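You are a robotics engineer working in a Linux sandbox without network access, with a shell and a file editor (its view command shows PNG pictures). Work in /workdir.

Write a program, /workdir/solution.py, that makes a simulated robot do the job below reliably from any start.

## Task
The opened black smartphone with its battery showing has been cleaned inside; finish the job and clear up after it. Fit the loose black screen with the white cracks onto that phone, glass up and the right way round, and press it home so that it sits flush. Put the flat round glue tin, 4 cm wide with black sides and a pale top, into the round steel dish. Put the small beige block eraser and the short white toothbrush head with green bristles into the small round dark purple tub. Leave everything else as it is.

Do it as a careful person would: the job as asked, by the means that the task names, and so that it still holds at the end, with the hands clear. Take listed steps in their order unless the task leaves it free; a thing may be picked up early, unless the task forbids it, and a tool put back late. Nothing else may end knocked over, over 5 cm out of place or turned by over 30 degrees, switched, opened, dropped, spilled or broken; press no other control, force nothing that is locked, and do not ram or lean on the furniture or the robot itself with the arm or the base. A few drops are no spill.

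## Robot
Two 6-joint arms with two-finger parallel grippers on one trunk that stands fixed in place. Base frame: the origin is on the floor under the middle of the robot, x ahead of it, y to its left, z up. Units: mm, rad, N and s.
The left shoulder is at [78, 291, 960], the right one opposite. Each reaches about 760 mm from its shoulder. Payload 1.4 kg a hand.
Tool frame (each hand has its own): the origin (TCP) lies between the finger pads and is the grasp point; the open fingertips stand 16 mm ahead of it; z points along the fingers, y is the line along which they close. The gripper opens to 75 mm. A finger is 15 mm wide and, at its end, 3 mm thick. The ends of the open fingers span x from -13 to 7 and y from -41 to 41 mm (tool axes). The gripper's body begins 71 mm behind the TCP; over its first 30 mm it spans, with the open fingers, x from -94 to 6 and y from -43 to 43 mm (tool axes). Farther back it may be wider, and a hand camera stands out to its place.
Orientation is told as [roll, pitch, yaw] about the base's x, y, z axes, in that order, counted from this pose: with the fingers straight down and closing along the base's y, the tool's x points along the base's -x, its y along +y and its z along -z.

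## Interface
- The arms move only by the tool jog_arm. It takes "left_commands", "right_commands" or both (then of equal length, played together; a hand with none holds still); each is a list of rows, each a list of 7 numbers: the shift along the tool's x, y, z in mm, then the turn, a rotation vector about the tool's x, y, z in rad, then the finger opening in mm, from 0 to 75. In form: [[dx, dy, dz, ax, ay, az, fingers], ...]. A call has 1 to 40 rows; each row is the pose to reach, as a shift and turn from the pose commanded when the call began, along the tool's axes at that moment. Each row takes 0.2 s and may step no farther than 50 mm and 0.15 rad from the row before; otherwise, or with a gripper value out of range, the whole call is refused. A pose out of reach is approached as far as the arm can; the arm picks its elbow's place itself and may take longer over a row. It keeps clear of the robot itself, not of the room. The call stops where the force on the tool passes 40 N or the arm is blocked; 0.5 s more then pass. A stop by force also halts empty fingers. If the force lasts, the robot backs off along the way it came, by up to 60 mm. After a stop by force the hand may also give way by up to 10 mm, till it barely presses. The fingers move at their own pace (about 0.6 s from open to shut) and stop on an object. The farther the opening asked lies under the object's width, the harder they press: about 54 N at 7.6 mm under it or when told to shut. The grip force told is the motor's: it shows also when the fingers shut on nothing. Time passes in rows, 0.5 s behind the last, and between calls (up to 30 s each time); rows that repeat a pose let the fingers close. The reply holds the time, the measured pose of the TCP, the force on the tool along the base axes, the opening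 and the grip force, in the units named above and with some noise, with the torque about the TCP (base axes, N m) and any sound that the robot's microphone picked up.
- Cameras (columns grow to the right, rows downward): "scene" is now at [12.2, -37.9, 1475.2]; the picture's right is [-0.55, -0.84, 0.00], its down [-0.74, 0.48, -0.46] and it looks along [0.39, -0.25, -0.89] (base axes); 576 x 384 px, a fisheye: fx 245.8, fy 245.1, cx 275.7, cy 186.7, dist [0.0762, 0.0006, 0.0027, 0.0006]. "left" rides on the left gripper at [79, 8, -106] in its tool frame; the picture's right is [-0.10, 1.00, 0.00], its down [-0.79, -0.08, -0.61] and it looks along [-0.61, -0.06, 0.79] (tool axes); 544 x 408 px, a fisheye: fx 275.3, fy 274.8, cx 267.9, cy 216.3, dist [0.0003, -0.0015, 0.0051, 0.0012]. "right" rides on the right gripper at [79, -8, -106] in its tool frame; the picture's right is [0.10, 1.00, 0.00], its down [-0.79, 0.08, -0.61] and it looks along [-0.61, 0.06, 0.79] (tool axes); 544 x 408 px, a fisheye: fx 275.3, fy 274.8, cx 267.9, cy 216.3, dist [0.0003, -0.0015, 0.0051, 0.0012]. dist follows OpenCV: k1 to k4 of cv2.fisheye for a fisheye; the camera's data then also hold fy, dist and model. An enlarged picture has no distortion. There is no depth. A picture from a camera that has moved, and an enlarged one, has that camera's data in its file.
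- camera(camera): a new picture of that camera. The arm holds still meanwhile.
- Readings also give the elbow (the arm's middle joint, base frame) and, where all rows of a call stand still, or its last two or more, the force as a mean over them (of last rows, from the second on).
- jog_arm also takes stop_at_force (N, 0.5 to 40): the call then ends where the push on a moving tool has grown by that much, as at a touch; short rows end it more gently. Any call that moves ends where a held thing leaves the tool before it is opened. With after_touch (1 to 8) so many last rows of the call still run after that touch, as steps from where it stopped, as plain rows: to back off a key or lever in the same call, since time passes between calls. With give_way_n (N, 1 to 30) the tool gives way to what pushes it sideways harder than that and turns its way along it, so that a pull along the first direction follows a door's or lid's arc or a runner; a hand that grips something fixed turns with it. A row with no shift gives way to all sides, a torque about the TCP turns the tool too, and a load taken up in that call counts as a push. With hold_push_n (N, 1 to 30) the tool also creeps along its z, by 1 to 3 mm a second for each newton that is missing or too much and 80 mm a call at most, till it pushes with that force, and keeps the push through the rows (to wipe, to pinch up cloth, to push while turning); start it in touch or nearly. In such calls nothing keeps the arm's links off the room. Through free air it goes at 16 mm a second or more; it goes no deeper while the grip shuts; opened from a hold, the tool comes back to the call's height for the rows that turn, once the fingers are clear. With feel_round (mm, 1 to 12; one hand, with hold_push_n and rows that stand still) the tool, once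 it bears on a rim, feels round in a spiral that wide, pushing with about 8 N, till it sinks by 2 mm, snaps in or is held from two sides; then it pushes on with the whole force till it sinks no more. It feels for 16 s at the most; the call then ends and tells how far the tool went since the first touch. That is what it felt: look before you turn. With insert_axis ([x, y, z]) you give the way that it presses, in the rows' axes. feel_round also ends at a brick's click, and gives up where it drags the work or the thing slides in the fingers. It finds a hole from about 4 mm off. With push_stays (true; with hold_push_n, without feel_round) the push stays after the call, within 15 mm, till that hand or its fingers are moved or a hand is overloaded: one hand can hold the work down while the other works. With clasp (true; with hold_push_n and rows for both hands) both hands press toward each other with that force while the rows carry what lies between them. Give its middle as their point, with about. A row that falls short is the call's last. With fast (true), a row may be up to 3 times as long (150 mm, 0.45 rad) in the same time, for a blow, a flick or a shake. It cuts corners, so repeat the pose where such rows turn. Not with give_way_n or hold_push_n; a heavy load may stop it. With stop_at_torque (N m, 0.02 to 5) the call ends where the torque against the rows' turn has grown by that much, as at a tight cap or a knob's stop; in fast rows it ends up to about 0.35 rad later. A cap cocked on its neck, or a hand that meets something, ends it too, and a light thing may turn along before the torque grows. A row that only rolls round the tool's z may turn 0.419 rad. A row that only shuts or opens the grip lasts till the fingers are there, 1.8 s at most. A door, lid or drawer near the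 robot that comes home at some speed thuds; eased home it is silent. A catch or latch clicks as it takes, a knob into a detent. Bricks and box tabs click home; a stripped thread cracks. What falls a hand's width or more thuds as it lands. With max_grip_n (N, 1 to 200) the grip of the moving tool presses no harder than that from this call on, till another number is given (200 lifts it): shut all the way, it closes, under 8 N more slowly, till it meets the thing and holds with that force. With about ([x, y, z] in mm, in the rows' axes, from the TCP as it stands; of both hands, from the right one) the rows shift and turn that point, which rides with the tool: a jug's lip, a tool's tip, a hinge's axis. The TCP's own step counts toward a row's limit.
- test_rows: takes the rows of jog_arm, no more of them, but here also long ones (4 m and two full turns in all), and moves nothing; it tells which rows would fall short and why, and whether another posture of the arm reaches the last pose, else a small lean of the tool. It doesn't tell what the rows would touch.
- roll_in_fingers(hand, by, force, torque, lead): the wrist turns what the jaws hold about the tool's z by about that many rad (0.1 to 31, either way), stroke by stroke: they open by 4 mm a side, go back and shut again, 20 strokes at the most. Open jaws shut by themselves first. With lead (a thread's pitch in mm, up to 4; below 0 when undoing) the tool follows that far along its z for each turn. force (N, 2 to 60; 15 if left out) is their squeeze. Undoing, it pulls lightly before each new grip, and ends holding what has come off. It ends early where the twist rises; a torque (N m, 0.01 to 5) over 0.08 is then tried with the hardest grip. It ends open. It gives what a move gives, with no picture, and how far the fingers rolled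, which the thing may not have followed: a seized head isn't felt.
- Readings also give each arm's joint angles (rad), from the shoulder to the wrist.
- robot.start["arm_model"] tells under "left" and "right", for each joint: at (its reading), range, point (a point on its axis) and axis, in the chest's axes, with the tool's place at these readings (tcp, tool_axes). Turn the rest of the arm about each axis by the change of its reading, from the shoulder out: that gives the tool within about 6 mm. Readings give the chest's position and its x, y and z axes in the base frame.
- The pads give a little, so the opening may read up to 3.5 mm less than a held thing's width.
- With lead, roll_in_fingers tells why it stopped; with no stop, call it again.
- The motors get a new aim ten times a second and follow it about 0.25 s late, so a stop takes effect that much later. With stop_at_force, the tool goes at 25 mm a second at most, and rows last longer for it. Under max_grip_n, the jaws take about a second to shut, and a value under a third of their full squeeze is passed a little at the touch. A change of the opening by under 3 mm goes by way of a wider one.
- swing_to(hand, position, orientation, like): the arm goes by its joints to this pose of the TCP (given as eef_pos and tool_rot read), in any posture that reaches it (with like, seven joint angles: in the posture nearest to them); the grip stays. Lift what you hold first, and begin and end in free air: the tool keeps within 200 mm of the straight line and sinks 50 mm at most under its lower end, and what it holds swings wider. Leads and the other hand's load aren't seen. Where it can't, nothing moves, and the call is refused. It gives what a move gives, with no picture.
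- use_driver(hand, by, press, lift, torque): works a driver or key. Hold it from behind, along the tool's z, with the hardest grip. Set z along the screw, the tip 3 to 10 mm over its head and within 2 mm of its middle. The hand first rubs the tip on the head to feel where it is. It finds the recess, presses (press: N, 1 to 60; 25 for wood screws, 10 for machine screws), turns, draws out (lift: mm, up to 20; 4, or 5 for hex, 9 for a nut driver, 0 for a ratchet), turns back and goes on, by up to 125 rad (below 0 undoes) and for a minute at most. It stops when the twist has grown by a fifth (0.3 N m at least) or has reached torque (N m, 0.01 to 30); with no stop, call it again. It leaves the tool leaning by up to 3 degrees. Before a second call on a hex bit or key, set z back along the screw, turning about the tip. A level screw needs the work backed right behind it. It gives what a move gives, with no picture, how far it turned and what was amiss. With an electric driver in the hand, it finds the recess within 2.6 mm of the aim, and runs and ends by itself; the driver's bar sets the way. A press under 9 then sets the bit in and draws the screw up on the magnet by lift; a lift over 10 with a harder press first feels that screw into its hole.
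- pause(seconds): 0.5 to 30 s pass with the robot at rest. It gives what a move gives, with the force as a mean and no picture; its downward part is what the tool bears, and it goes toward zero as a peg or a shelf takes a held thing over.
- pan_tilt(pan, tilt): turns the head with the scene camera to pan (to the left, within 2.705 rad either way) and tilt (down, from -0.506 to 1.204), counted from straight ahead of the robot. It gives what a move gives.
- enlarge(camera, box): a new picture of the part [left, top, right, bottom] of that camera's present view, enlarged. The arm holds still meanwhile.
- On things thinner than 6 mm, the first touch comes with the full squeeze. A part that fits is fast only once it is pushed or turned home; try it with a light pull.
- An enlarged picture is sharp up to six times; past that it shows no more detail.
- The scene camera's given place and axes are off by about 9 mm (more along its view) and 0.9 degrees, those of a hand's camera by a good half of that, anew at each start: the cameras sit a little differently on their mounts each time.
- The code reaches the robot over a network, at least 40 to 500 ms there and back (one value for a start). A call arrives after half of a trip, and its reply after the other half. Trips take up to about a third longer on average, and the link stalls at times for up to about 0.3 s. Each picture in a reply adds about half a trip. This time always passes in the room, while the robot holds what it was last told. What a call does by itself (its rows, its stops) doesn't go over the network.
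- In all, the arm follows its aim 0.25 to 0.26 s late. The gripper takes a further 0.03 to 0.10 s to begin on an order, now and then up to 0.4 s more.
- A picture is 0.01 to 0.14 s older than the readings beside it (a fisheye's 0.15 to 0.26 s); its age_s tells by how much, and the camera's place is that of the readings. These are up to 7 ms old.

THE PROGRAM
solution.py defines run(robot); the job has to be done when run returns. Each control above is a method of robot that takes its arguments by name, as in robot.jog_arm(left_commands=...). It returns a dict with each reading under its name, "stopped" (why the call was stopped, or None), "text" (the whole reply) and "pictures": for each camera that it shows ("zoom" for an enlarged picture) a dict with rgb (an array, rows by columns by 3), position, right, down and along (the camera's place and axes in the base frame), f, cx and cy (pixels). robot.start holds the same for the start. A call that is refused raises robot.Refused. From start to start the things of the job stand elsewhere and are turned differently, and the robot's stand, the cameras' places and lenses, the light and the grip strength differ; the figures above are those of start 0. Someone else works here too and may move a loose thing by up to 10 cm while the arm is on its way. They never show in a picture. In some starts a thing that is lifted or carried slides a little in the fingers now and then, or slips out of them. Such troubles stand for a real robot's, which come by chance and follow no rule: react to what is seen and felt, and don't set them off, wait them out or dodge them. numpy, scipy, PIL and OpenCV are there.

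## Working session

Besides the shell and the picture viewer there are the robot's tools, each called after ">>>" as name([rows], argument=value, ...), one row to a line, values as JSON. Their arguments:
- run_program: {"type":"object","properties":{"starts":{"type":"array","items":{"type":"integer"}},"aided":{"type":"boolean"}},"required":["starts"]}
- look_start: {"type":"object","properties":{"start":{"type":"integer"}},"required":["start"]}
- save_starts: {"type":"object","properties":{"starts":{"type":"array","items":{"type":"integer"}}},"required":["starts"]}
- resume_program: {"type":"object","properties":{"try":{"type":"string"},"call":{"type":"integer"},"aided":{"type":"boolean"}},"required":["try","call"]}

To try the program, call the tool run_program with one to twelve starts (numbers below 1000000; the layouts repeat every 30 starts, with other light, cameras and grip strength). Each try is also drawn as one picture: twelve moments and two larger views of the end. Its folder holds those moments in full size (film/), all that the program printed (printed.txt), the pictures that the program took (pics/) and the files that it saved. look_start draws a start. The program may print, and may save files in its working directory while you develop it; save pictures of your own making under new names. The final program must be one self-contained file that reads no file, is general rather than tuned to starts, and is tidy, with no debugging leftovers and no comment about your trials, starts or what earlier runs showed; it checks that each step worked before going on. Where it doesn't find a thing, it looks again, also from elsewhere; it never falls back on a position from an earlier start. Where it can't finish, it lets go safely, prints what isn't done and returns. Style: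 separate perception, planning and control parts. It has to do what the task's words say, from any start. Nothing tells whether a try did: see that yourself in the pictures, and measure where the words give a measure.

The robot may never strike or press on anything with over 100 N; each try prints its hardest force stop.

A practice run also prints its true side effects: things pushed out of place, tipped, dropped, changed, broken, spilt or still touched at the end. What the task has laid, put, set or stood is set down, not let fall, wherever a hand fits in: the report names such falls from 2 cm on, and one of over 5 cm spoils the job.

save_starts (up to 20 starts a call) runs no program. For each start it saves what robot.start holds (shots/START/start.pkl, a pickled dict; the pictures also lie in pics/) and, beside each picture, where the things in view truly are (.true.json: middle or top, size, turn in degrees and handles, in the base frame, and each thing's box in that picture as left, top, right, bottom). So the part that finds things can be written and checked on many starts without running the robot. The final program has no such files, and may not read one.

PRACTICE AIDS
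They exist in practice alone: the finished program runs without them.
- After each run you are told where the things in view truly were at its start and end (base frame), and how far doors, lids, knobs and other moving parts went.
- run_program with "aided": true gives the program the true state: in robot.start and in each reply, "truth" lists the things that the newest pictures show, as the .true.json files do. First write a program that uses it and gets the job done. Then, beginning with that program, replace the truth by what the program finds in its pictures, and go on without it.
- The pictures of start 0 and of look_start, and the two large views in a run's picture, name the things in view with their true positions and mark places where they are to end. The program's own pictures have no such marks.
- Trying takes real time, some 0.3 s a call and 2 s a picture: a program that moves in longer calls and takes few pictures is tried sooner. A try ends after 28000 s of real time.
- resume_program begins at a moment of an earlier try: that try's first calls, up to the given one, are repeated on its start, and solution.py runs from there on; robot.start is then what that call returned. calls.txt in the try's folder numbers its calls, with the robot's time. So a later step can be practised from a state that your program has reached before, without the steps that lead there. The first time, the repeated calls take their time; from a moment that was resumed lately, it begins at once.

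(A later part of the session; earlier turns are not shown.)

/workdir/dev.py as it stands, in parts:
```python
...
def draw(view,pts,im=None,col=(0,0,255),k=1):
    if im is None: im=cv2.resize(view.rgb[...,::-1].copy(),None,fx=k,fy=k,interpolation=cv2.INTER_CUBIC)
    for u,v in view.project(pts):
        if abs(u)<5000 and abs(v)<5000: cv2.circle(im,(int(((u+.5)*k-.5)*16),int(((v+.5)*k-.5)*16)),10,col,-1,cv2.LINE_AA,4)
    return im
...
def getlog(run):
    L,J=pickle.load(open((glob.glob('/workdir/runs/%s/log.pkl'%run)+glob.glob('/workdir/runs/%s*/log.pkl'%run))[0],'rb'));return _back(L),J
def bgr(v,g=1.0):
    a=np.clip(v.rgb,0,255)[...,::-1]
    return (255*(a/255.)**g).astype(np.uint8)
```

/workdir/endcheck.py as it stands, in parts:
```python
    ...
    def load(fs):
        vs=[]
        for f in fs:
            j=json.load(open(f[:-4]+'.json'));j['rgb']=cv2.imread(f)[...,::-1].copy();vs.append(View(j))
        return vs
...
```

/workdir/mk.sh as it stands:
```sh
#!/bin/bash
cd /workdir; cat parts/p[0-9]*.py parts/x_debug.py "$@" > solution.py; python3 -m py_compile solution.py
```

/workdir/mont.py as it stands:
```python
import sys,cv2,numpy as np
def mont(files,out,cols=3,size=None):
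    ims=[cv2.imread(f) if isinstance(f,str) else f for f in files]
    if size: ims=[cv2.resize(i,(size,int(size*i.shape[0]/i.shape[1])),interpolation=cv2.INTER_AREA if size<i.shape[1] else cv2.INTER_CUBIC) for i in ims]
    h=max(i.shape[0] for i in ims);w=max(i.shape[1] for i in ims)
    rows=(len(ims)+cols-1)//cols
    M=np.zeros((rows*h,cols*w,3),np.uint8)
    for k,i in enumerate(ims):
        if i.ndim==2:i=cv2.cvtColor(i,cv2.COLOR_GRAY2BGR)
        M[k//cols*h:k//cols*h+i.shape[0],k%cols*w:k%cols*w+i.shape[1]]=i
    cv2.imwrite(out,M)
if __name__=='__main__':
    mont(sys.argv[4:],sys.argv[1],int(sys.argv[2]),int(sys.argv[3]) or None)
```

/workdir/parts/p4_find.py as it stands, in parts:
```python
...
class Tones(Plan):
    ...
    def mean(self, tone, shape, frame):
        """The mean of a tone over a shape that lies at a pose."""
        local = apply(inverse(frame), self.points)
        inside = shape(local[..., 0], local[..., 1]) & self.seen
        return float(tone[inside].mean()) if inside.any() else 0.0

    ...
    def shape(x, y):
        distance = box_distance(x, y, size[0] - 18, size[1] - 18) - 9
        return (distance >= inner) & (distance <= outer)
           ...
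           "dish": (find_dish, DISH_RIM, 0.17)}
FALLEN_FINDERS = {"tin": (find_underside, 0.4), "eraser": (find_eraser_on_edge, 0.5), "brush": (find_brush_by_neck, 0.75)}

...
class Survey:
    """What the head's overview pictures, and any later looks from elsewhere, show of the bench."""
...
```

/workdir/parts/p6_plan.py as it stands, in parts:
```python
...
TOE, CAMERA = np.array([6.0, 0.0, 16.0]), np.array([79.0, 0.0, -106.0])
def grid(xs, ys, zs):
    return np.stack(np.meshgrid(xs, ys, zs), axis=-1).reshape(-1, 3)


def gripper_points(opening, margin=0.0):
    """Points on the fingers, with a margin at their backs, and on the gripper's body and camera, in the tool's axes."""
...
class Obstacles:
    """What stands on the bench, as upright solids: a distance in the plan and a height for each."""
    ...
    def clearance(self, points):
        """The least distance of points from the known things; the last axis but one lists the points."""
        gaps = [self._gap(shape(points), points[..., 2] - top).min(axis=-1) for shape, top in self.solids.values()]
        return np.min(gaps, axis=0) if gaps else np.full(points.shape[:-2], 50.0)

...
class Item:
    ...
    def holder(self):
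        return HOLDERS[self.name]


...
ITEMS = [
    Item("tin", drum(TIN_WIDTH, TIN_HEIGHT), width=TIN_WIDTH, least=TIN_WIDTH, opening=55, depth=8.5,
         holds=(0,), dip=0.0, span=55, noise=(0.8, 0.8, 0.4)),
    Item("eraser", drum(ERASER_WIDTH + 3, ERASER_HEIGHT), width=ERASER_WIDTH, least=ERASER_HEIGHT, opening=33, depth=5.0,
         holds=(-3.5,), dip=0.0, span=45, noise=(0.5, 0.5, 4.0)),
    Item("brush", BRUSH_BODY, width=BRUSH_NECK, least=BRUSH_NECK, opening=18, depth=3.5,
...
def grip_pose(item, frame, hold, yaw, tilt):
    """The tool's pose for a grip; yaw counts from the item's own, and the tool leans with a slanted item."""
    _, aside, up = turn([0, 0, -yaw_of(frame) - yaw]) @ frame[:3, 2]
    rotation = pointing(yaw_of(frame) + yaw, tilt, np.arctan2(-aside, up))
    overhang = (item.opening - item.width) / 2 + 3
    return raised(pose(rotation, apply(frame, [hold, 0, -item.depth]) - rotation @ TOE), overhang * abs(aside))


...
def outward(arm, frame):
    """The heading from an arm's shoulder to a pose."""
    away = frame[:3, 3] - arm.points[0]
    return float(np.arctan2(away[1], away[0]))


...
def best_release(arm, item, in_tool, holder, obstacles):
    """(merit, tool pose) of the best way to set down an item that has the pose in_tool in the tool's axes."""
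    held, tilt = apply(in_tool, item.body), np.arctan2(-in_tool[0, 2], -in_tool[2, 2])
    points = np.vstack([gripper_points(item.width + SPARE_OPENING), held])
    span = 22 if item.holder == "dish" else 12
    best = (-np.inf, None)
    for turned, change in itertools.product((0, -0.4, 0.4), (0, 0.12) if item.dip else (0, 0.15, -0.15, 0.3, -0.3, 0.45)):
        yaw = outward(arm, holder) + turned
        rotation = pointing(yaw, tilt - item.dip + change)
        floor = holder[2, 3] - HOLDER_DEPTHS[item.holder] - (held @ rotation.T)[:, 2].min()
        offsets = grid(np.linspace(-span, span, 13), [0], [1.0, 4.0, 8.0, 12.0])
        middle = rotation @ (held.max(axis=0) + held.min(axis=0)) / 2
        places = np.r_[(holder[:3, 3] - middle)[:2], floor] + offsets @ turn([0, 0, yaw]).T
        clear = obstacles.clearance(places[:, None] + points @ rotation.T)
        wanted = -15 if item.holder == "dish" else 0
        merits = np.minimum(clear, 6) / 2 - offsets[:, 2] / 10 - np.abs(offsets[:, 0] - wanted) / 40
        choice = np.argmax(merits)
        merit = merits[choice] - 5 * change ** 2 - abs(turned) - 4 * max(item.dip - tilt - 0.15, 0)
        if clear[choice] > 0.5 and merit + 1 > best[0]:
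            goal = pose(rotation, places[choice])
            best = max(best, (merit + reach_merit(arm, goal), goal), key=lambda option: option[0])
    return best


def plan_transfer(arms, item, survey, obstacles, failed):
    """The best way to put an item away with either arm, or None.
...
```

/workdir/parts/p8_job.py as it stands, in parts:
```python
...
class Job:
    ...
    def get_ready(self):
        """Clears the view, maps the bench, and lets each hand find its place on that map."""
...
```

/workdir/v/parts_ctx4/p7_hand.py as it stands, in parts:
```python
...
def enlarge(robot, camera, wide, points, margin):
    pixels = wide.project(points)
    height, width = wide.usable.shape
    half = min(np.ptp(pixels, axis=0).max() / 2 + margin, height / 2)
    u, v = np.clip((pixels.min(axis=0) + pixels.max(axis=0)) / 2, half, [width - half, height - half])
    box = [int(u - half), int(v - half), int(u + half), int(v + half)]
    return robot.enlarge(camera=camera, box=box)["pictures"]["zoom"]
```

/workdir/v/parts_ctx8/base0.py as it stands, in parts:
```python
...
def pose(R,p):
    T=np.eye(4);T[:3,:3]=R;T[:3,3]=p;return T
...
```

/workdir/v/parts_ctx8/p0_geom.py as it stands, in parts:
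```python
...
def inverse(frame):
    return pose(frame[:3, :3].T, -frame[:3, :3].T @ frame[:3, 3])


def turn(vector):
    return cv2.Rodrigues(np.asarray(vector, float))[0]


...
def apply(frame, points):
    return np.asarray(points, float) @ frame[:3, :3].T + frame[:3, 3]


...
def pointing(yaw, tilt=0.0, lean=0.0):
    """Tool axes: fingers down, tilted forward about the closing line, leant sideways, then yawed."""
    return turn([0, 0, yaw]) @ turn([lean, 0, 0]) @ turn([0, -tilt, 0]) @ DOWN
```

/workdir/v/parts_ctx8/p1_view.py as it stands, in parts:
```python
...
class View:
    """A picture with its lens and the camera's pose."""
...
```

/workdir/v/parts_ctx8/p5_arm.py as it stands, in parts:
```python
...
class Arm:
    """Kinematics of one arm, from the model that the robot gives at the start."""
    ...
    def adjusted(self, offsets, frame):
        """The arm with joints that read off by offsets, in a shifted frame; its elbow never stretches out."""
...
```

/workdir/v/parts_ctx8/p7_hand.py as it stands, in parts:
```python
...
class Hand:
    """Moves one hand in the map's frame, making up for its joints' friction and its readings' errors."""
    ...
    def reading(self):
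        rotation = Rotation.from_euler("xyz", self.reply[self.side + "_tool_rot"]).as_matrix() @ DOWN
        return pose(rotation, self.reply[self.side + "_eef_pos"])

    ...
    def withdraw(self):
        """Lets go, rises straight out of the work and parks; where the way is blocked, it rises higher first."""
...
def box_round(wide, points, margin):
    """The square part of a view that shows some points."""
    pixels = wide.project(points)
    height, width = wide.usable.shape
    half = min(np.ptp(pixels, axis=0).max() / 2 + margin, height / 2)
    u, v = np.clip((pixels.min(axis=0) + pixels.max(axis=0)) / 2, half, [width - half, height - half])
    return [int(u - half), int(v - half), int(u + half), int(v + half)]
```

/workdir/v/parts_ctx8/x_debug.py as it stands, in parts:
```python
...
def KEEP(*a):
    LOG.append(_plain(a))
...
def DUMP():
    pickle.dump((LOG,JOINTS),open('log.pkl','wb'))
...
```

```bash
cd /workdir && cat > b.py <<'EOF'
from dev import *
def SAY(*a): pass
item=ITEMS[1]
for run,st in (('025_start15',15),('025_start11',11),('023_start10',10),('025_start9',9)):
    L,J=getlog(run);start=pickle.load(open('shots/%d/start.pkl'%st,'rb'))
    s=Survey([k for k in L if k[0]=='tiles'][1][1])
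    arms={h:Arm(start,h).adjusted(np.zeros(6),np.eye(4)) for h in('left','right')}
    ob=Obstacles(s,'eraser')
    p=plan_transfer(arms,item,s,ob,[])
    fr=s.things['eraser'];holder=s.things['tub']
    in_tool=inverse(grip_pose(item,fr,p.hold,p.grip_yaw,p.grip_tilt))@fr
    rel=holder@p.release;held=apply(in_tool,item.body)
    print(st,p.side,p.grip_tilt,'rel tilt %.2f'%np.arccos(-rel[2,2]),'low',apply(rel,held)[:,2].min(),'toe',apply(rel,TOE)[2])
    for spare in (9,6):
      pts=np.vstack([gripper_points(item.width+spare),held])
      for change in (0,-0.15,-0.3,-0.45):
        yaw=outward(arms[p.side],holder);rot=pointing(yaw,p.grip_tilt+change)
        floor=holder[2,3]-29-(held@rot.T)[:,2].min();mid=rot@(held.max(0)+held.min(0))/2
        out=[]
        for h in (1,4,8,12):
            off=grid(np.linspace(-12,12,13),[0],[h])
            places=np.r_[(holder[:3,3]-mid)[:2],floor]+off@turn([0,0,yaw]).T
            c=ob.clearance(places[:,None]+pts@rot.T);out.append('%.1f@%d'%(c.max(),off[c.argmax(),0]))
        print('   spare',spare,'change',change,out)
EOF
python3 b.py
```

```text
15 right 0.6 rel tilt 0.45 low 780.0000000299241 toe 786.4632304736622
   spare 9 change 0 ['1.9@8', '2.3@8', '3.6@8', '5.1@6']
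   spare 9 change -0.15 ['2.7@4', '3.8@4', '4.5@2', '6.0@2']
   spare 9 change -0.3 ['3.3@-2', '4.3@0', '5.2@-2', '6.4@0']
   spare 9 change -0.45 ['3.7@-4', '4.3@-6', '5.8@-4', '6.7@-4']
   spare 6 change 0 ['3.2@8', '3.5@8', '4.6@8', '6.4@6']
   spare 6 change -0.15 ['3.9@4', '5.1@4', '5.8@2', '7.4@2']
   spare 6 change -0.3 ['4.4@0', '5.3@0', '6.5@-2', '7.7@0']
   spare 6 change -0.45 ['5.0@-4', '5.6@-6', '7.0@-4', '7.9@-4']
11 right 0.5 rel tilt 0.35 low 780.0000001212239 toe 786.441794562087
   spare 9 change 0 ['1.7@6', '2.7@4', '3.7@4', '4.9@4']
   spare 9 change -0.15 ['2.3@0', '3.5@0', '4.3@0', '5.5@0']
   spare 9 change -0.3 ['3.3@-4', '3.5@-4', '4.5@-4', '6.2@-2']
   spare 9 change -0.45 ['2.8@-8', '3.7@-8', '5.2@-6', '6.0@-6']
   spare 6 change 0 ['2.9@6', '3.6@4', '4.8@4', '6.2@4']
   spare 6 change -0.15 ['3.7@0', '4.5@0', '5.6@0', '6.8@0']
   spare 6 change -0.3 ['4.6@-4', '4.8@-4', '5.9@-4', '7.3@-2']
   spare 6 change -0.45 ['3.8@-8', '5.0@-8', '6.1@-6', '7.2@-6']
10 right 0.6 rel tilt 0.45 low 780.0000002517883 toe 786.4605459775668
   spare 9 change 0 ['1.7@8', '2.2@8', '3.3@8', '4.9@6']
   spare 9 change -0.15 ['2.5@4', '3.6@4', '4.3@2', '5.8@2']
   spare 9 change -0.3 ['3.2@-2', '4.2@0', '5.0@-2', '6.2@0']
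   spare 9 change -0.45 ['3.4@-4', '4.2@-6', '5.5@-4', '6.5@-4']
   spare 6 change 0 ['3.1@8', '3.3@8', '4.4@8', '6.2@6']
   spare 6 change -0.15 ['3.7@4', '4.8@4', '5.6@2', '7.2@2']
   spare 6 change -0.3 ['4.2@-2', '5.1@0', '6.4@-2', '7.5@0']
   spare 6 change -0.45 ['4.7@-4', '5.5@-6', '6.8@-4', '7.8@-4']
9 left 0.5 rel tilt 0.35 low 780.0000002612094 toe 786.4342681479098
   spare 9 change 0 ['1.6@6', '2.6@4', '3.7@4', '4.9@4']
   spare 9 change -0.15 ['2.3@0', '3.5@0', '4.3@0', '5.4@0']
   spare 9 change -0.3 ['3.3@-4', '3.5@-4', '4.5@-4', '6.1@-2']
   spare 9 change -0.45 ['2.8@-8', '3.7@-8', '5.1@-6', '6.0@-6']
   spare 6 change 0 ['2.8@6', '3.6@4', '4.8@4', '6.2@4']
   spare 6 change -0.15 ['3.6@0', '4.5@0', '5.5@0', '6.8@0']
   spare 6 change -0.3 ['4.5@-4', '4.7@-4', '5.8@-4', '7.2@-2']
   spare 6 change -0.45 ['3.7@-8', '5.0@-8', '6.1@-6', '7.2@-6']
```

```bash
cd /workdir && cat > b.py <<'EOF'
from dev import *
def SAY(*a): pass
for run,st in (('025_start15',15),('025_start11',11),('023_start10',10),('025_start9',9)):
    L,J=getlog(run);start=pickle.load(open('shots/%d/start.pkl'%st,'rb'))
    s=Survey([k for k in L if k[0]=='tiles'][1][1])
    arms={h:Arm(start,h).adjusted(np.zeros(6),np.eye(4)) for h in('left','right')}
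    for item in ITEMS:
        ob=Obstacles(s,item.name)
        p=plan_transfer(arms,item,s,ob,[])
        fr=s.things[item.name];holder=s.things[item.holder]
        in_tool=inverse(grip_pose(item,fr,p.hold,p.grip_yaw,p.grip_tilt))@fr
        rel=holder@p.release;held=apply(in_tool,item.body)
        pts=np.vstack([gripper_points(item.width+9),held])
        print(st,item.name,p.side,p.grip_tilt,p.hold,'rel tilt %.2f'%np.arccos(-rel[2,2]),'low %.0f'%apply(rel,held)[:,2].min(),'clear %.1f'%ob.clearance(apply(rel,pts)),'mid',(apply(rel,held).mean(0)-holder[:3,3]).round())
EOF
python3 b.py; sed -i 's|offsets\[:, 2\] / 10|offsets[:, 2] / 6|; ' parts/p6_plan.py; sed -i 's|(find_underside, 0.4)|(find_underside, 0.2)|' parts/p4_find.py; echo; python3 b.py
```

```text
15 tin left 0.2 0 rel tilt 0.65 low 785 clear 15.3 mid [-14.   5. -13.]
15 eraser right 0.6 -3.5 rel tilt 0.45 low 780 clear 6.0 mid [  1.   2. -11.]
15 brush left 0.5 -2 rel tilt 0.12 low 772 clear 5.4 mid [-10.   5.  -1.]
11 tin left 0.35 0 rel tilt 0.80 low 785 clear 10.2 mid [-13.   6. -13.]
11 eraser right 0.5 -3.5 rel tilt 0.35 low 780 clear 5.5 mid [  0.   0. -11.]
11 brush left 0.5 -2 rel tilt 0.12 low 772 clear 5.4 mid [-9.  6. -1.]
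10 tin right 0.5 0 rel tilt 0.80 low 785 clear 7.7 mid [-13.  -6. -16.]
10 eraser right 0.6 -3.5 rel tilt 0.45 low 780 clear 5.8 mid [  1.   1. -11.]
10 brush left 0.5 -2 rel tilt 0.12 low 772 clear 5.4 mid [-8.  7. -1.]
9 tin right 0.35 0 rel tilt 0.65 low 785 clear 13.1 mid [-12.  -8. -16.]
9 eraser left 0.5 -3.5 rel tilt 0.35 low 780 clear 5.4 mid [ -0.   0. -11.]
9 brush left 0.5 -2 rel tilt 0.12 low 772 clear 5.4 mid [-8.  7. -1.]

15 tin left 0.2 0 rel tilt 0.65 low 785 clear 15.3 mid [-14.   5. -13.]
15 eraser right 0.6 -3.5 rel tilt 0.45 low 772 clear 3.8 mid [  2.   3. -19.]
15 brush left 0.5 -2 rel tilt 0.12 low 772 clear 5.4 mid [-10.   5.  -1.]
11 tin left 0.35 0 rel tilt 0.80 low 785 clear 10.2 mid [-13.   6. -13.]
11 eraser right 0.5 -3.5 rel tilt 0.35 low 772 clear 3.5 mid [  0.   0. -19.]
11 brush left 0.5 -2 rel tilt 0.12 low 772 clear 5.4 mid [-9.  6. -1.]
10 tin right 0.5 0 rel tilt 0.80 low 785 clear 7.7 mid [-13.  -6. -16.]
10 eraser right 0.6 -3.5 rel tilt 0.30 low 772 clear 4.2 mid [  0.   0. -17.]
10 brush left 0.5 -2 rel tilt 0.12 low 772 clear 5.4 mid [-8.  7. -1.]
9 tin right 0.35 0 rel tilt 0.65 low 785 clear 13.1 mid [-12.  -8. -16.]
9 eraser left 0.5 -3.5 rel tilt 0.35 low 772 clear 3.5 mid [ -0.   0. -19.]
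9 brush left 0.5 -2 rel tilt 0.12 low 772 clear 5.4 mid [-8.  7. -1.]
```

```bash
cd /workdir && for s in 7 10; do echo == $s; awk '/DROP brush/{p=1} p' runs/037_start$s/say.txt | grep -vE '^(locate|  cal|see|calib|changed|bare)'  | cut -c1-220 | sed -E 's/SURVEY.*(brush [^]]*\]).*/SURVEY \1/' | head -44; done; echo == 4;  awk '/DROP eraser/{p=1} p' runs/037_start4/say.txt | grep -vE '^(locate|  cal|see|calib|changed|bare|SURVEY)'  | cut -c1-220 | head -20; echo == 5;  awk '/DROP tin/{p=1} p' runs/037_start5/say.txt | grep -vE '^(locate|  cal|see|calib|changed|bare)'  | cut -c1-220 | head -14
```

```text
== 7
DROP brush [427.3  64.9 811.9]
LANDED brush=([444, 63, 771], -66, 3, [763, 778])
HALTED dropped brush
SURVEY brush [432  80 766 -68]
  scores brush 0.79 brush 0.77 slab screen 0.92/1.00 tin 0.09 fallen_tin 0.21 eraser 0.53 brush 0.75 tub 0.64 dish 0.45 tin 0.04 fallen_tin 0.03 in_eraser 1.43 in_brush 0.00
PLAN brush ('left', 0, 0.78, 0)
sight brush d [ 1.1 -4.8  2.2] mis 2.1
close [-0.2 -2.3  0. ]
slow settle 2 [5.7 5.9 0.5]
HALTED something is in the way
SURVEY brush [432  80 766 -68]
  scores brush 0.38 fallen_brush 0.95 brush 0.36 fallen_brush 0.97 slab screen 0.92/1.00 tin 0.07 fallen_tin 0.21 eraser 0.53 brush 0.75 tub 0.64 dish 0.45 tin 0.04 fallen_tin 0.03 in_eraser 1.43 in_brush 0.00
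PLAN brush ('left', 0, 0.7, 1)
sight brush d [ 0.2 -4.   3.1] mis 1.7
close [ 0.  -1.5  0. ]
slow settle 2 [4.9 3.8 0.3]
slow settle 3 [4.5 4.1 0.4]
slow settle 4 [4.5 4.2 0.5]
slow settle 5 [4.6 4.1 0.1]
slow settle 6 [4.3 4.2 0.2]
slow settle 7 [4.2 3.8 0.2]
slow settle 2 [8.3 5.4 1.7]
HALTED something is in the way
SURVEY brush [432  80 766 -68]
  scores brush 0.41 fallen_brush 0.96 brush 0.26 fallen_brush 0.97 slab screen 0.92/1.00 tin 0.04 fallen_tin 0.21 eraser 0.53 brush 0.78 tub 0.64 dish 0.45 tin 0.04 fallen_tin 0.03 in_eraser 1.44 in_brush 0.00
PLAN brush ('right', 3.14, 0.7, 2)
sight brush d [-4.4  6.3  3.5] mis 3.0
close [-1.7  3.1  0. ]
slow settle 2 [2.2 1.3 3.4]
slow settle 3 [2.2 1.3 3.4]
at grip [-0.9 -1.3 -1.8] toe [426.2  91.1 768.5] brush=([443, 62, 771], -66, 3, [763, 778])
width 5.5 brush=([445, 64, 771], -66, 2, [764, 779])
carried [373.8  61.  821.4] brush=([379, 38, 831], -132, 33, [809, 853])
holder tub [-2.   3.7  0. ]
lowered [-0.3 -0.   0.7] [373.5  62.9 796.4] low 777.6700239779489 brush=([378, 40, 806], -132, 33, [784, 828]) tub=([385, 49, 781], -88, 0, [765, 797])
let go brush=([390, 49, 784], -122, 0, [777, 791]) tub=([386, 49, 781], -88, 0, [765, 797])
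SURVEY brush [ 391   68  766 -124]
  scores brush 0.67 brush 0.67 tub 0.52 slab screen 0.92/1.00 tin 0.05 fallen_tin 0.21 eraser 0.11 fallen_eraser 0.54 brush 0.54 tub 0.61 dish 0.45 tin 0.04 fallen_tin 0.03 in_eraser 0.72 in_brush 0.79
SURVEY brush [ 391   68  766 -124]
  scores slab screen 0.92/1.00 tin 0.05 fallen_tin 0.21 eraser 0.11 fallen_eraser 0.54 brush 0.54 tub 0.61 dish 0.45 tin 0.04 fallen_tin 0.03 in_eraser 0.72 in_brush 0.79
SURVEY brush [ 391   68  766 -124]
  scores slab screen 0.85/1.00 tin 0.05 fallen_tin 0.12 eraser 0.14 fallen_eraser 0.12 tin 0.01 fallen_tin 0.01 in_eraser 0.75 in_brush 1.03
SURVEY brush [ 391   68  766 -124]
  scores tin 0.03 fallen_tin 0.09 eraser 0.17 fallen_eraser 0.20 tin 0.01 fallen_tin 0.01 in_eraser 0.78 in_brush 0.94
== 10
DROP brush [387.4  56.3 821.2]
LANDED brush=([491, 80, 772], -103, 101, [761, 783])
HALTED dropped brush
SURVEY brush [ 473   87  766 -104]
  scores brush 0.74 brush 0.70 slab screen 0.91/1.00 tin 0.15 fallen_tin 0.38 eraser 0.50 brush 0.23 fallen_brush 0.90 tub 0.63 dish 0.47 tin 0.05 fallen_tin 0.03 in_eraser 1.40 in_brush 0.00
PLAN brush ('right', 3.14, 0.6, 0)
HALTED the brush is not where it was
SURVEY brush [ 473   87  766 -104]
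  scores brush 0.26 fallen_brush 0.37 slab screen 0.91/1.00 tin 0.15 fallen_tin 0.36 eraser 0.50 brush 0.23 fallen_brush 0.89 tub 0.64 dish 0.48 tin 0.04 fallen_tin 0.03 in_eraser 1.40 in_brush 0.00
PLAN brush ('right', 3.14, 0.7, 1)
HALTED the brush is not where it was
SURVEY brush [ 473   87  766 -104]
  scores brush 0.25 fallen_brush 0.35 slab screen 0.91/1.00 tin 0.14 fallen_tin 0.37 eraser 0.50 brush 0.23 fallen_brush 0.90 tub 0.64 dish 0.47 tin 0.05 fallen_tin 0.03 in_eraser 1.40 in_brush 0.00
PLAN brush ('left', 0, 0.6, 2)
sight brush d [-3.8 -2.2  5.8] mis 0.6
close [-1.  -2.2  0. ]
at grip [0.9 0.1 0.6] toe [468.8  84.9 767.8] brush=([491, 80, 772], -103, 101, [761, 783])
width 11.6 brush=([490, 79, 772], -103, 92, [763, 782])
carried [355.4  55.  825.8] brush=([379, 49, 822], -66, 93, [799, 845])
holder tub [-1.8 -0.7  0. ]
lowered [-0.9  0.2 -0.7] [355.9  53.6 798.6] low 777.7483883652603 brush=([379, 47, 795], -66, 93, [773, 818]) tub=([380, 44, 781], -8, 0, [765, 797])
let go brush=([376, 49, 784], -56, 100, [776, 792]) tub=([380, 44, 781], -8, 0, [765, 797])
SURVEY screen [440 -90 772  87] tub [360  47 797   0] dish [635 -11 812   0]
  scores brush 0.33 fallen_brush 0.91 brush 0.27 fallen_brush 0.79 tub 0.44 slab screen 0.91/1.00 tin 0.14 fallen_tin 0.36 eraser 0.13 fallen_eraser 0.41 brush 0.22 fallen_brush 0.59 tub 0.66 dish 0.47 tin 0.05 fallen_ti
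SURVEY screen [440 -90 772  87] tub [360  47 797   0] dish [635 -11 812   0]
  scores slab screen 0.91/1.00 tin 0.13 fallen_tin 0.37 eraser 0.13 fallen_eraser 0.41 brush 0.22 fallen_brush 0.59 tub 0.66 dish 0.47 tin 0.04 fallen_tin 0.03 in_eraser 0.40 in_brush 0.29
SURVEY brush [355  44 766 -46]
  scores slab screen 0.79/1.00 tin 0.04 fallen_tin 0.13 eraser 0.22 fallen_eraser 0.26 brush 0.40 fallen_brush 0.26 tin 0.01 fallen_tin 0.01 in_eraser 0.70 in_brush 0.44
SURVEY brush [355  44 766 -46]
  scores tin 0.03 fallen_tin 0.10 eraser 0.13 fallen_eraser 0.19 tin 0.01 fallen_tin 0.01 in_eraser 0.54 in_brush 0.36
SURVEY brush [355  44 766 -46]
  scores slab screen 0.86/1.00 tin 0.04 fallen_tin 0.15 eraser 0.35 fallen_eraser 0.30 tin 0.02 fallen_tin 0.01 in_eraser 0.80 in_brush 0.52
SURVEY brush [355  44 766 -46]
  scores slab screen 0.76/1.00 tin 0.01 fallen_tin 0.13 tin 0.01 fallen_tin 0.02 in_eraser 0.06 in_brush 0.26
SURVEY brush [355  44 766 -46]
  scores slab screen 0.75/1.00 tin 0.03 fallen_tin 0.15 tin 0.03 fallen_tin 0.03 in_eraser 0.27 in_brush 0.29
SURVEY brush [355  44 766 -46]
  scores slab screen 0.88/1.00 tin 0.01 fallen_tin 0.21 tin 0.00 fallen_tin 0.01 in_eraser 0.00 in_brush 0.20
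== 4
DROP eraser [437.8 -16.7 808.6]
LANDED eraser=([430, -1, 767], -69, 0, [763, 772])
HALTED dropped eraser
  scores eraser 0.66 eraser 0.75 slab screen 0.87/1.00 tin 0.84 eraser 0.75 brush 0.90 tub 0.61 dish 0.44 tin 0.79 in_eraser 0.00 in_brush 0.00
PLAN eraser ('left', np.float64(-1.07), 0.35, 0)
sight eraser d [-0.9  0.1  1.2] mis 0.5
close [-0.8 -0.1  0. ]
at grip [-0.6  0.5 -0.8] toe [434.1 -21.4 769.2] eraser=([430, -1, 767], -69, 0, [763, 772])
width 0.0 eraser=([423, -7, 768], -54, 3, [763, 773])
HALTED the fingers missed the eraser
  scores eraser 0.81 eraser 0.71 slab screen 0.87/1.00 tin 0.84 eraser 0.77 brush 0.90 tub 0.60 dish 0.44 tin 0.80 in_eraser 0.00 in_brush 0.00
PLAN eraser ('right', np.float64(1.87), 0.7, 0)
sight eraser d [ 0.6  0.1 -0.8] mis 0.3
close [ 0.6 -0.7  0. ]
at grip [ 0.7 -0.3 -0.2] toe [429.1 -29.4 765.9] eraser=([422, -7, 767], -53, 0, [763, 772])
width 20.7 eraser=([420, -7, 768], -61, 0, [763, 772])
carried [384.4  16.  806.7] eraser=([380, 37, 806], -122, 9, [799, 812])
holder tub [-2.5  1.7  0. ]
lowered [-2.8  0.7 -0.9] [385.3  21.2 787.2] low 780.6673298319986 eraser=([381, 43, 787], -123, 9, [780, 794]) tub=([381, 37, 780], -92, 2, [763, 797])
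let go eraser=([381, 43, 772], -123, 2, [767, 777]) tub=([381, 37, 780], -92, 2, [763, 797])
== 5
DROP tin [498.1 131.7 787. ]
LANDED tin=([500, 137, 772], -103, 9, [762, 781])
HALTED dropped tin
SURVEY screen [455   3 772  86] tin [497 132 777   0] eraser [581 -11 772   0] brush [519 143 766 -44] tub [387 131 797   0] dish [653  79 812   0]
  scores tin 0.97 tin 0.96 slab screen 0.88/1.00 tin 0.89 eraser 0.72 brush 0.44 fallen_brush 0.63 tub 0.60 dish 0.45 tin 0.04 fallen_tin 0.02 in_eraser 0.02 in_brush 0.00
PLAN tin ('left', np.float64(0.65), 0.78, 0)
sight tin d [0.3 0.6 0.3] mis 1.0
close [-41.   -1.1   0. ]
HALTED the tin has moved
SURVEY screen [455   3 772  86] tin [458 133 774   0] eraser [581 -11 772   0] brush [518 142 766 -44] tub [387 131 797   0] dish [653  79 812   0]
  scores tin 0.87 tin 0.96 slab screen 0.88/1.00 tin 0.97 eraser 0.72 brush 0.94 tub 0.61 dish 0.45 tin 0.05 fallen_tin 0.03 in_eraser 0.03 in_brush 0.00
PLAN tin ('left', np.float64(0.02), 0.35, 1)
sight tin d [-0.2 -0.2 -0. ] mis 0.3
close [1.1 1.  0. ]
```

```bash
cd /workdir && cat > b.py <<'EOF'
from dev import *
L,J=getlog('037_start7')
idx=[i for i,j in enumerate(J) if j[0]=='left' and abs(j[6][0,3]-440)<25 and abs(j[6][1,3]-75)<30 and j[6][2,3]<830]
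for i in idx[-32:]:
    j=J[i];print(i,j[6][:3,3].round(1),'cmd',j[7][:3,3].round(1),'q',j[2].round(2),'dq',(1000*(j[1]-j[2])).round(),j[4],j[8])
start=pickle.load(open('shots/7/start.pkl','rb'));print(Arm(start,'left').limits.T)
EOF
python3 b.py; ls runs/037_start7/film runs/037_start7/pics | head -30
```

```text
98 [442.8  66.7 799.1] cmd [434.2  68.8 788. ] q [ 0.42  0.53  2.12 -0.22  1.09 -0.57] dq [ 6. 16.  9. 11.  7.  4.] [0.1, 0.8, 2.9] [0.01, 0.08, -0.05]
99 [442.9  66.8 799.3] cmd [433.8  68.6 791.6] q [ 0.42  0.53  2.13 -0.23  1.09 -0.57] dq [ 9.  3. 13. 16. 14.  6.] [2.0, -0.7, 1.0] [0.0, 0.11, -0.03]
100 [443.3  67.2 798.6] cmd [432.5  68.9 790.8] q [ 0.42  0.53  2.13 -0.23  1.1  -0.56] dq [ 7.  3. 15. 19.  3.  5.] [2.3, 0.1, 1.1] [0.01, 0.02, -0.02]
105 [440.4  66.8 799.1] cmd [433.8  68.9 788.9] q [ 0.44  0.53  2.06 -0.09  1.15 -0.58] dq [ 4. 18.  7.  6.  4.  1.] [0.5, 0.8, 2.8] [0.02, 0.14, -0.01]
106 [441.4  66.6 798.9] cmd [434.2  68.6 793.2] q [ 0.45  0.53  2.07 -0.11  1.15 -0.58] dq [ 5.  2. 12. 10.  6.  4.] [2.3, -0.2, 0.8] [0.0, 0.08, -0.01]
107 [441.3  66.6 798.6] cmd [432.9  69.1 792.3] q [ 0.45  0.53  2.07 -0.11  1.15 -0.58] dq [ 5.  2. 14. 12.  5.  7.] [0.5, -0.1, 1.7] [-0.03, 0.02, -0.02]
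108 [441.4  67.1 798.4] cmd [432.1  69.7 791.7] q [ 0.45  0.53  2.07 -0.11  1.16 -0.57] dq [ 3.  3. 13. 18. -3. -0.] [1.0, -0.1, 0.6] [-0.04, -0.03, -0.04]
109 [441.4  67.2 798.5] cmd [431.2  69.5 791.4] q [ 0.45  0.53  2.07 -0.11  1.16 -0.58] dq [ 3.  4. 12. 22. -7. -5.] [3.1, -0.7, 0.4] [0.0, 0.04, -0.02]
110 [441.5  66.8 798.3] cmd [430.   69.5 791. ] q [ 0.45  0.53  2.08 -0.12  1.16 -0.57] dq [ 4.  3. 10. 32. -6.  2.] [3.9, -0.1, 0.5] [0.0, 0.04, -0.07]
111 [441.5  67.1 798.2] cmd [430.2  69.6 791.2] q [ 0.45  0.53  2.08 -0.12  1.16 -0.57] dq [ 4.  3.  9. 33. -6. -2.] [2.7, -1.1, 0.9] [0.0, -0.01, -0.04]
112 [441.1  67.  798.1] cmd [429.7  69.3 791. ] q [ 0.45  0.53  2.08 -0.12  1.16 -0.58] dq [ 5.  2. 11. 30. -4.  2.] [1.5, 1.1, -0.1] [0.0, -0.06, -0.01]
113 [441.   67.  798.1] cmd [428.7  69.8 790.4] q [ 0.45  0.53  2.08 -0.12  1.16 -0.57] dq [ 4.  3. 10. 34. -4.  4.] [3.9, -1.0, -0.1] [0.01, 0.04, -0.05]
114 [444.3  66.7 793. ] cmd [428.6  71.1 776.2] q [ 0.44  0.55  2.07 -0.14  1.15 -0.58] dq [ 4. 26.  7. 39. -9. -6.] [-2.4, 0.8, 3.6] [-0.01, -0.03, 0.07]
115 [444.   66.3 793. ] cmd [426.5  69.8 775.6] q [ 0.44  0.55  2.07 -0.13  1.15 -0.58] dq [ 7. 26. 11. 38. -8. -1.] [-0.2, 1.3, 3.4] [0.03, 0.0, 0.01]
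116 [443.8  66.3 792.8] cmd [424.9  70.6 773.8] q [ 0.44  0.55  2.07 -0.13  1.15 -0.58] dq [ 8. 27. 14. 37. -5.  0.] [-1.1, 0.8, 4.5] [0.06, -0.03, 0.06]
117 [443.5  65.7 792.4] cmd [423.5  71.1 772.3] q [ 0.45  0.55  2.07 -0.13  1.15 -0.58] dq [ 7. 28. 15. 41. -4.  2.] [-0.3, 1.3, 4.6] [0.05, 0.09, 0.0]
[[-2.583 -1.536  0.035 -1.536  0.035 -2.059]
 [ 3.019  2.059  3.054  1.536  3.107  2.059]]
runs/037_start7/film:
00_0s.png
01_31s.png
02_65s.png
03_92s.png
04_120s.png
05_167s.png
06_234s.png
07_293s.png
08_373s.png
09_466s.png
10_584s.png
11_697s.png

runs/037_start7/pics:
000_left.json
000_left.png
000_right.json
000_right.png
000_scene.json
000_scene.png
005_zoom.json
005_zoom.png
007_zoom.json
007_zoom.png
013_zoom.json
013_zoom.png
015_zoom.json
015_zoom.png
018_scene.json
```

```bash
cd /workdir && grep -n "" runs/037_start7/calls.txt | sed -n '185,215p' | cut -c1-110; python3 -c "
import cv2
a=cv2.imread('runs/037_start7/film/09_466s.png');print(a.shape)
h,w=a.shape[:2]
cv2.imwrite('v/m.png',cv2.resize(a[int(h*.2):int(h*.8),int(w*.15):int(w*.65)],None,fx=3.5,fy=3.5,interpolation=cv2.INTER_CUBIC))"
```

```text
185:185 462.3 s jog_arm
186:186 462.7 s camera
187:187 466.4 s jog_arm
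188:188 467.9 s jog_arm
189:189 469.4 s jog_arm
190:190 472.0 s jog_arm
191:191 480.3 s jog_arm
192:192 480.6 s enlarge
193:193 481.1 s enlarge
194:194 481.6 s enlarge
195:195 482.1 s enlarge
196:196 482.7 s enlarge
197:197 483.1 s enlarge
198:198 497.9 s jog_arm
199:199 498.4 s camera
200:200 502.2 s jog_arm
201:201 502.6 s camera
202:202 506.2 s jog_arm
203:203 507.6 s jog_arm
204:204 509.1 s jog_arm
205:205 510.5 s jog_arm
206:206 512.0 s jog_arm
207:207 513.5 s jog_arm
208:208 515.0 s jog_arm
209:209 516.4 s jog_arm
210:210 517.9 s jog_arm
211:211 520.2 s jog_arm
212:212 522.0 s jog_arm
213:213 523.5 s jog_arm
214:214 525.0 s jog_arm
215:215 527.9 s jog_arm
(400, 640, 3)
```

View /workdir/v/m.png

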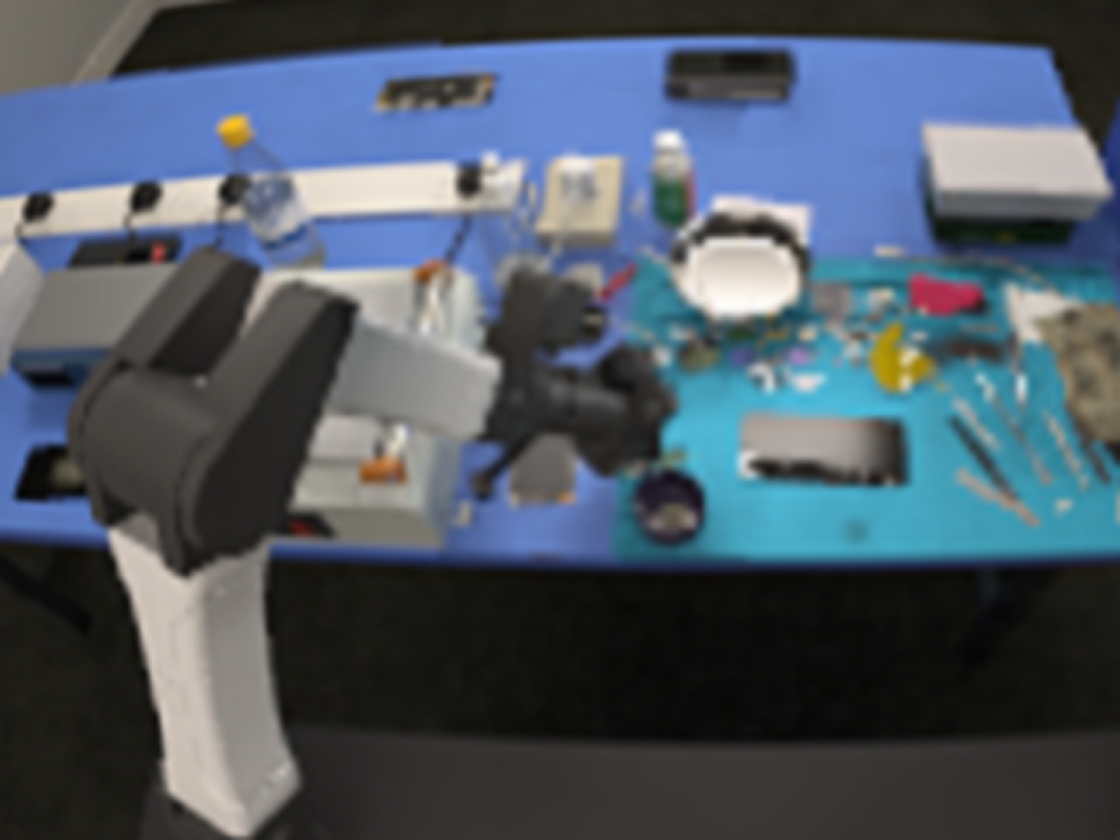

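```bash
cd /workdir && cat > x_look.py <<'EOF'

def run(robot):
    hands={s:Hand(robot,s) for s in ('left','right')}
    for h in hands.values(): h.get_ready()
    robot.pan_tilt(pan=0.0,tilt=1.0)
    out=[]
    for side,sg in (('left',1),('right',-1)):
        h=hands[side]
        for k,(yaw,tilt) in enumerate(((-1.2,0.7),(-0.3,0.1),(-1.2,0.0),(0.5,0.6))):
            g=pose(pointing(yaw*sg,tilt),(430,40*sg,930))
            (h.move if k else h.reach_out)(g)
            wide=View(robot.camera(camera='scene')['pictures']['scene'])
            box=box_round(wide,apply(h.pose(),[(0,0,16),(200,0,-200),(0,0,-250),(200,0,-50),(-90,0,-100)]),10)
            v=View(robot.enlarge(camera='scene',box=box)['pictures']['zoom'])
            KEEP('look',side,v,h.reading())
        h.withdraw()
    DUMP()
EOF
./mk.sh x_look.py
```

```text
(no output)
```

>>> run_program(starts=[0], aided=true)

```text
start 0: the program ran to its end; ended at 100 s after 39 calls; force stops 0; side effects: none; picture: runs/038_start0/film.png
truly, at the start (base frame, mm): cracked phone middle [459.0, -44.0, 766.0], turned -93.0 degrees; UV glue tin middle [465.0, 95.0, 768.0], turned -90.0 degrees; screw dish top [658.0, 35.0, 784.0], turned -90.0 degrees; rubber eraser middle [581.0, -55.0, 773.0], turned -90.0 degrees; screw tub middle [386.0, 94.0, 781.0], turned 5.0 degrees; toothbrush head middle [523.0, 94.0, 769.0], turned -43.0 degrees; tape wad middle [391.0, 292.0, 761.0], turned -90.0 degrees; abrasive pad middle [408.0, -363.0, 767.0], turned -91.0 degrees; data plug middle [391.0, -330.0, 768.0], turned 165.0 degrees; backlight panel middle [476.0, 225.0, 761.0], turned -177.0 degrees; glue crumb middle [397.0, -269.0, 764.0], turned -90.0 degrees; laminator power switch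 middle [347.0, 425.0, 809.0], turned to -12.0 degrees (shut -12.0, open 12.0); back film middle [469.0, -346.0, 766.0], turned -90.0 degrees; cracked screen middle [383.0, -40.0, 765.0], turned -92.0 degrees; flux syringe plunger middle [437.0, -290.0, 766.0], slid to 0.0 (shut 0.0, open 19.0); steel tweezers arm middle [463.0, -308.0, 767.0], turned to 3.0 degrees (shut 3.0, open 0.0)
truly, at the end (base frame, mm): cracked phone middle [459.0, -44.0, 766.0], turned -93.0 degrees; UV glue tin middle [465.0, 95.0, 768.0], turned -90.0 degrees; screw dish top [658.0, 35.0, 784.0], turned -90.0 degrees; rubber eraser middle [581.0, -55.0, 773.0], turned -90.0 degrees; screw tub middle [386.0, 94.0, 781.0], turned 5.0 degrees; toothbrush head middle [523.0, 94.0, 769.0], turned -43.0 degrees; laminator power switch middle [347.0, 425.0, 809.0], turned to -12.0 degrees (shut -12.0, open 12.0); laminator lid middle [486.0, 452.0, 861.0], turned to -0.0 degrees (shut 0.0, open 100.0); laminator start button middle [350.0, 470.0, 810.0], slid to -0.0 (shut 0.0, open 2.0); tape wad middle [391.0, 292.0, 761.0], turned -90.0 degrees; data plug middle [391.0, -330.0, 768.0], turned 165.0 degrees; glue crumb middle [397.0, -269.0, 764.0], turned -90.0 degrees; abrasive pad middle [408.0, -363.0, 767.0], turned -91.0 degrees; vacuum laminator middle [485.0, 452.0, 806.0], turned -90.0 degrees; flux syringe plunger middle [437.0, -290.0, 766.0], slid to 0.0 (shut 0.0, open 19.0); steel spatula middle [408.0, -204.0, 765.0], turned 54.0 degrees
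truly, parts that move: laminator power switch turns from -12 (shut) to 12 (open) degrees: -12 at the start, -12 to -12 on the way, -12 at the end; flux syringe plunger slides from 0 (shut) to 19 (open) mm: 0 at the start, 0 to 0 on the way, 0 at the end; steel tweezers arm turns from 3 (shut) to 0 (open) degrees: 3 at the start, 3 to 3 on the way, 3 at the end; laminator lid turns from 0 (shut) to 100 (open) degrees: -0 at the start, -0 to -0 on the way, -0 at the end; laminator start button slides from 0 (shut) to 2 (open) mm: -0 at the start, -0 to -0 on the way, -0 at the end; black tweezers arm turns from 3 (shut) to 0 (open) degrees: 3 at the start, 3 to 3 on the way, 3 at the end
```

```bash
cd /workdir && cat > b.py <<'EOF'
from dev import *
L,J=getlog('038_start0')
ims=[]
for e in L:
    if e[0]!='look': continue
    v,T=e[2],e[3]
    im=bgr(v,0.5).copy()
    im=draw(v,apply(T,gripper_points(75)),im)
    im=draw(v,apply(T,[(79,0,-106)]),im,(0,255,0))
    ims.append(cv2.resize(im,(480,480)))
cv2.imwrite('v/m.png',np.vstack([np.hstack(ims[:4]),np.hstack(ims[4:])]))
print(L[-1][2].rgb.shape)
EOF
python3 b.py
```

```text
(576, 576, 3)
```

View /workdir/v/m.png

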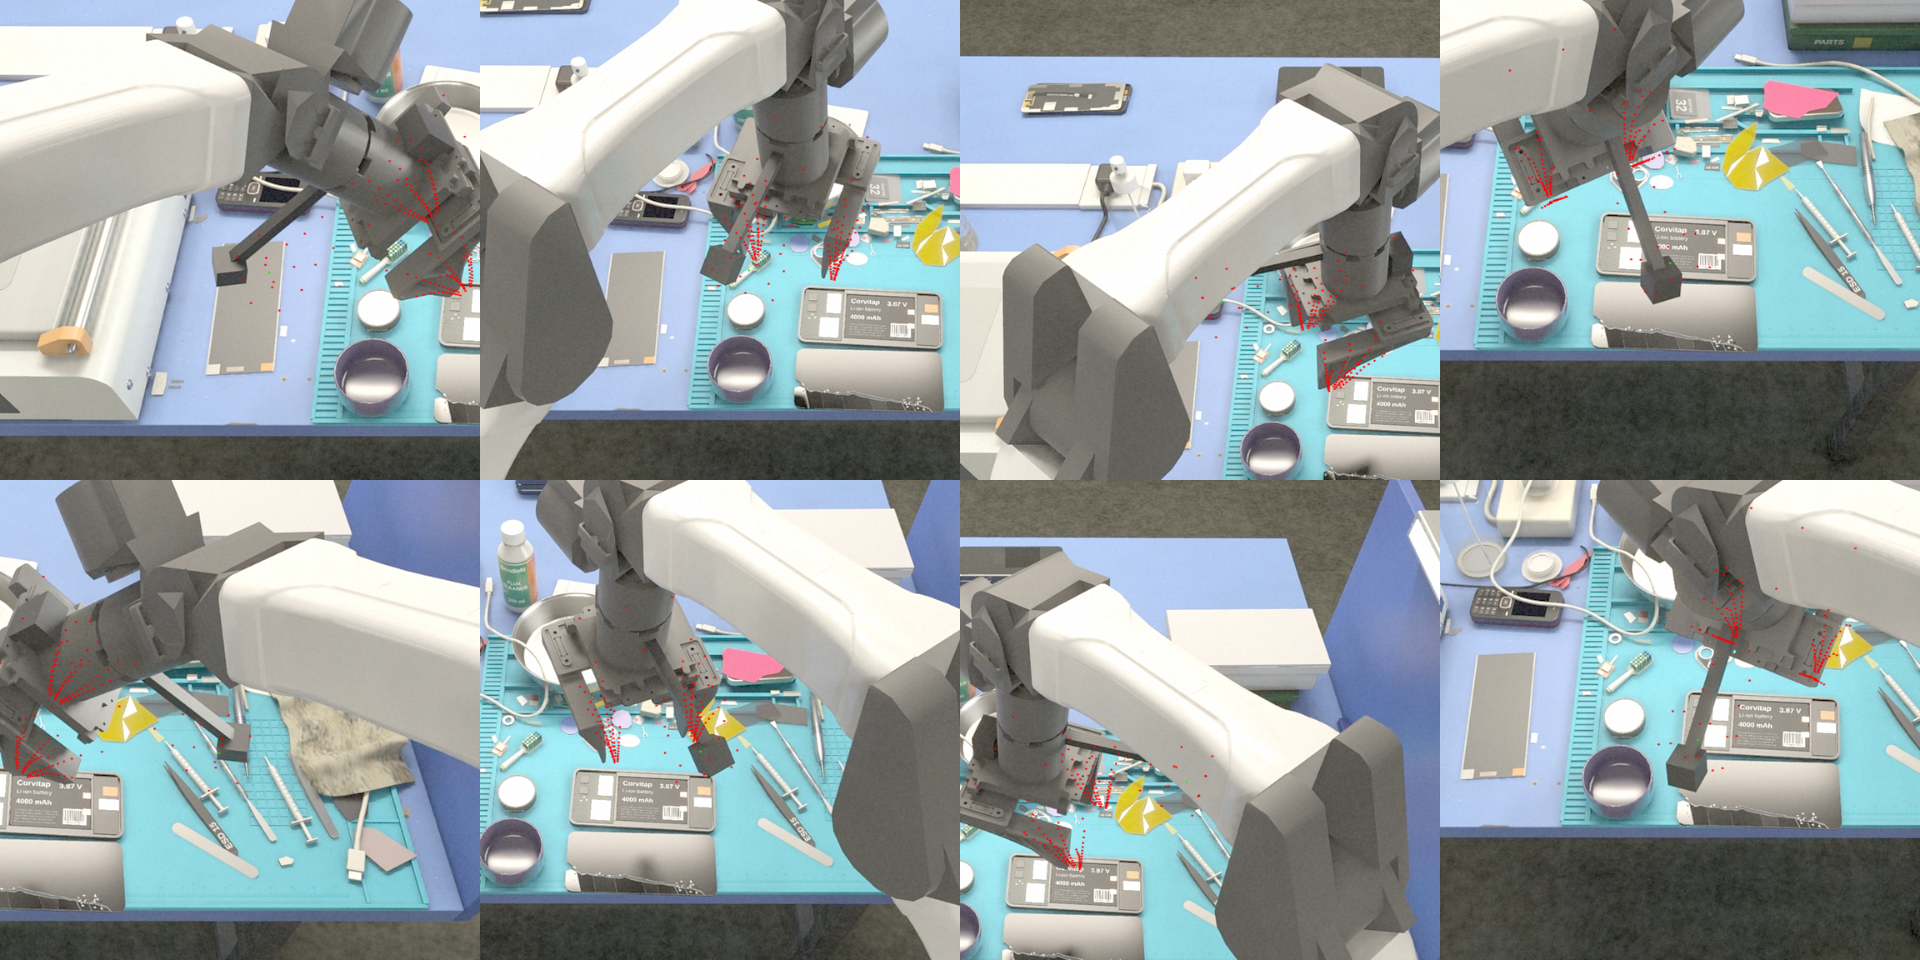

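```bash
cd /workdir && ./mk.sh
```

```text
(no output)
```

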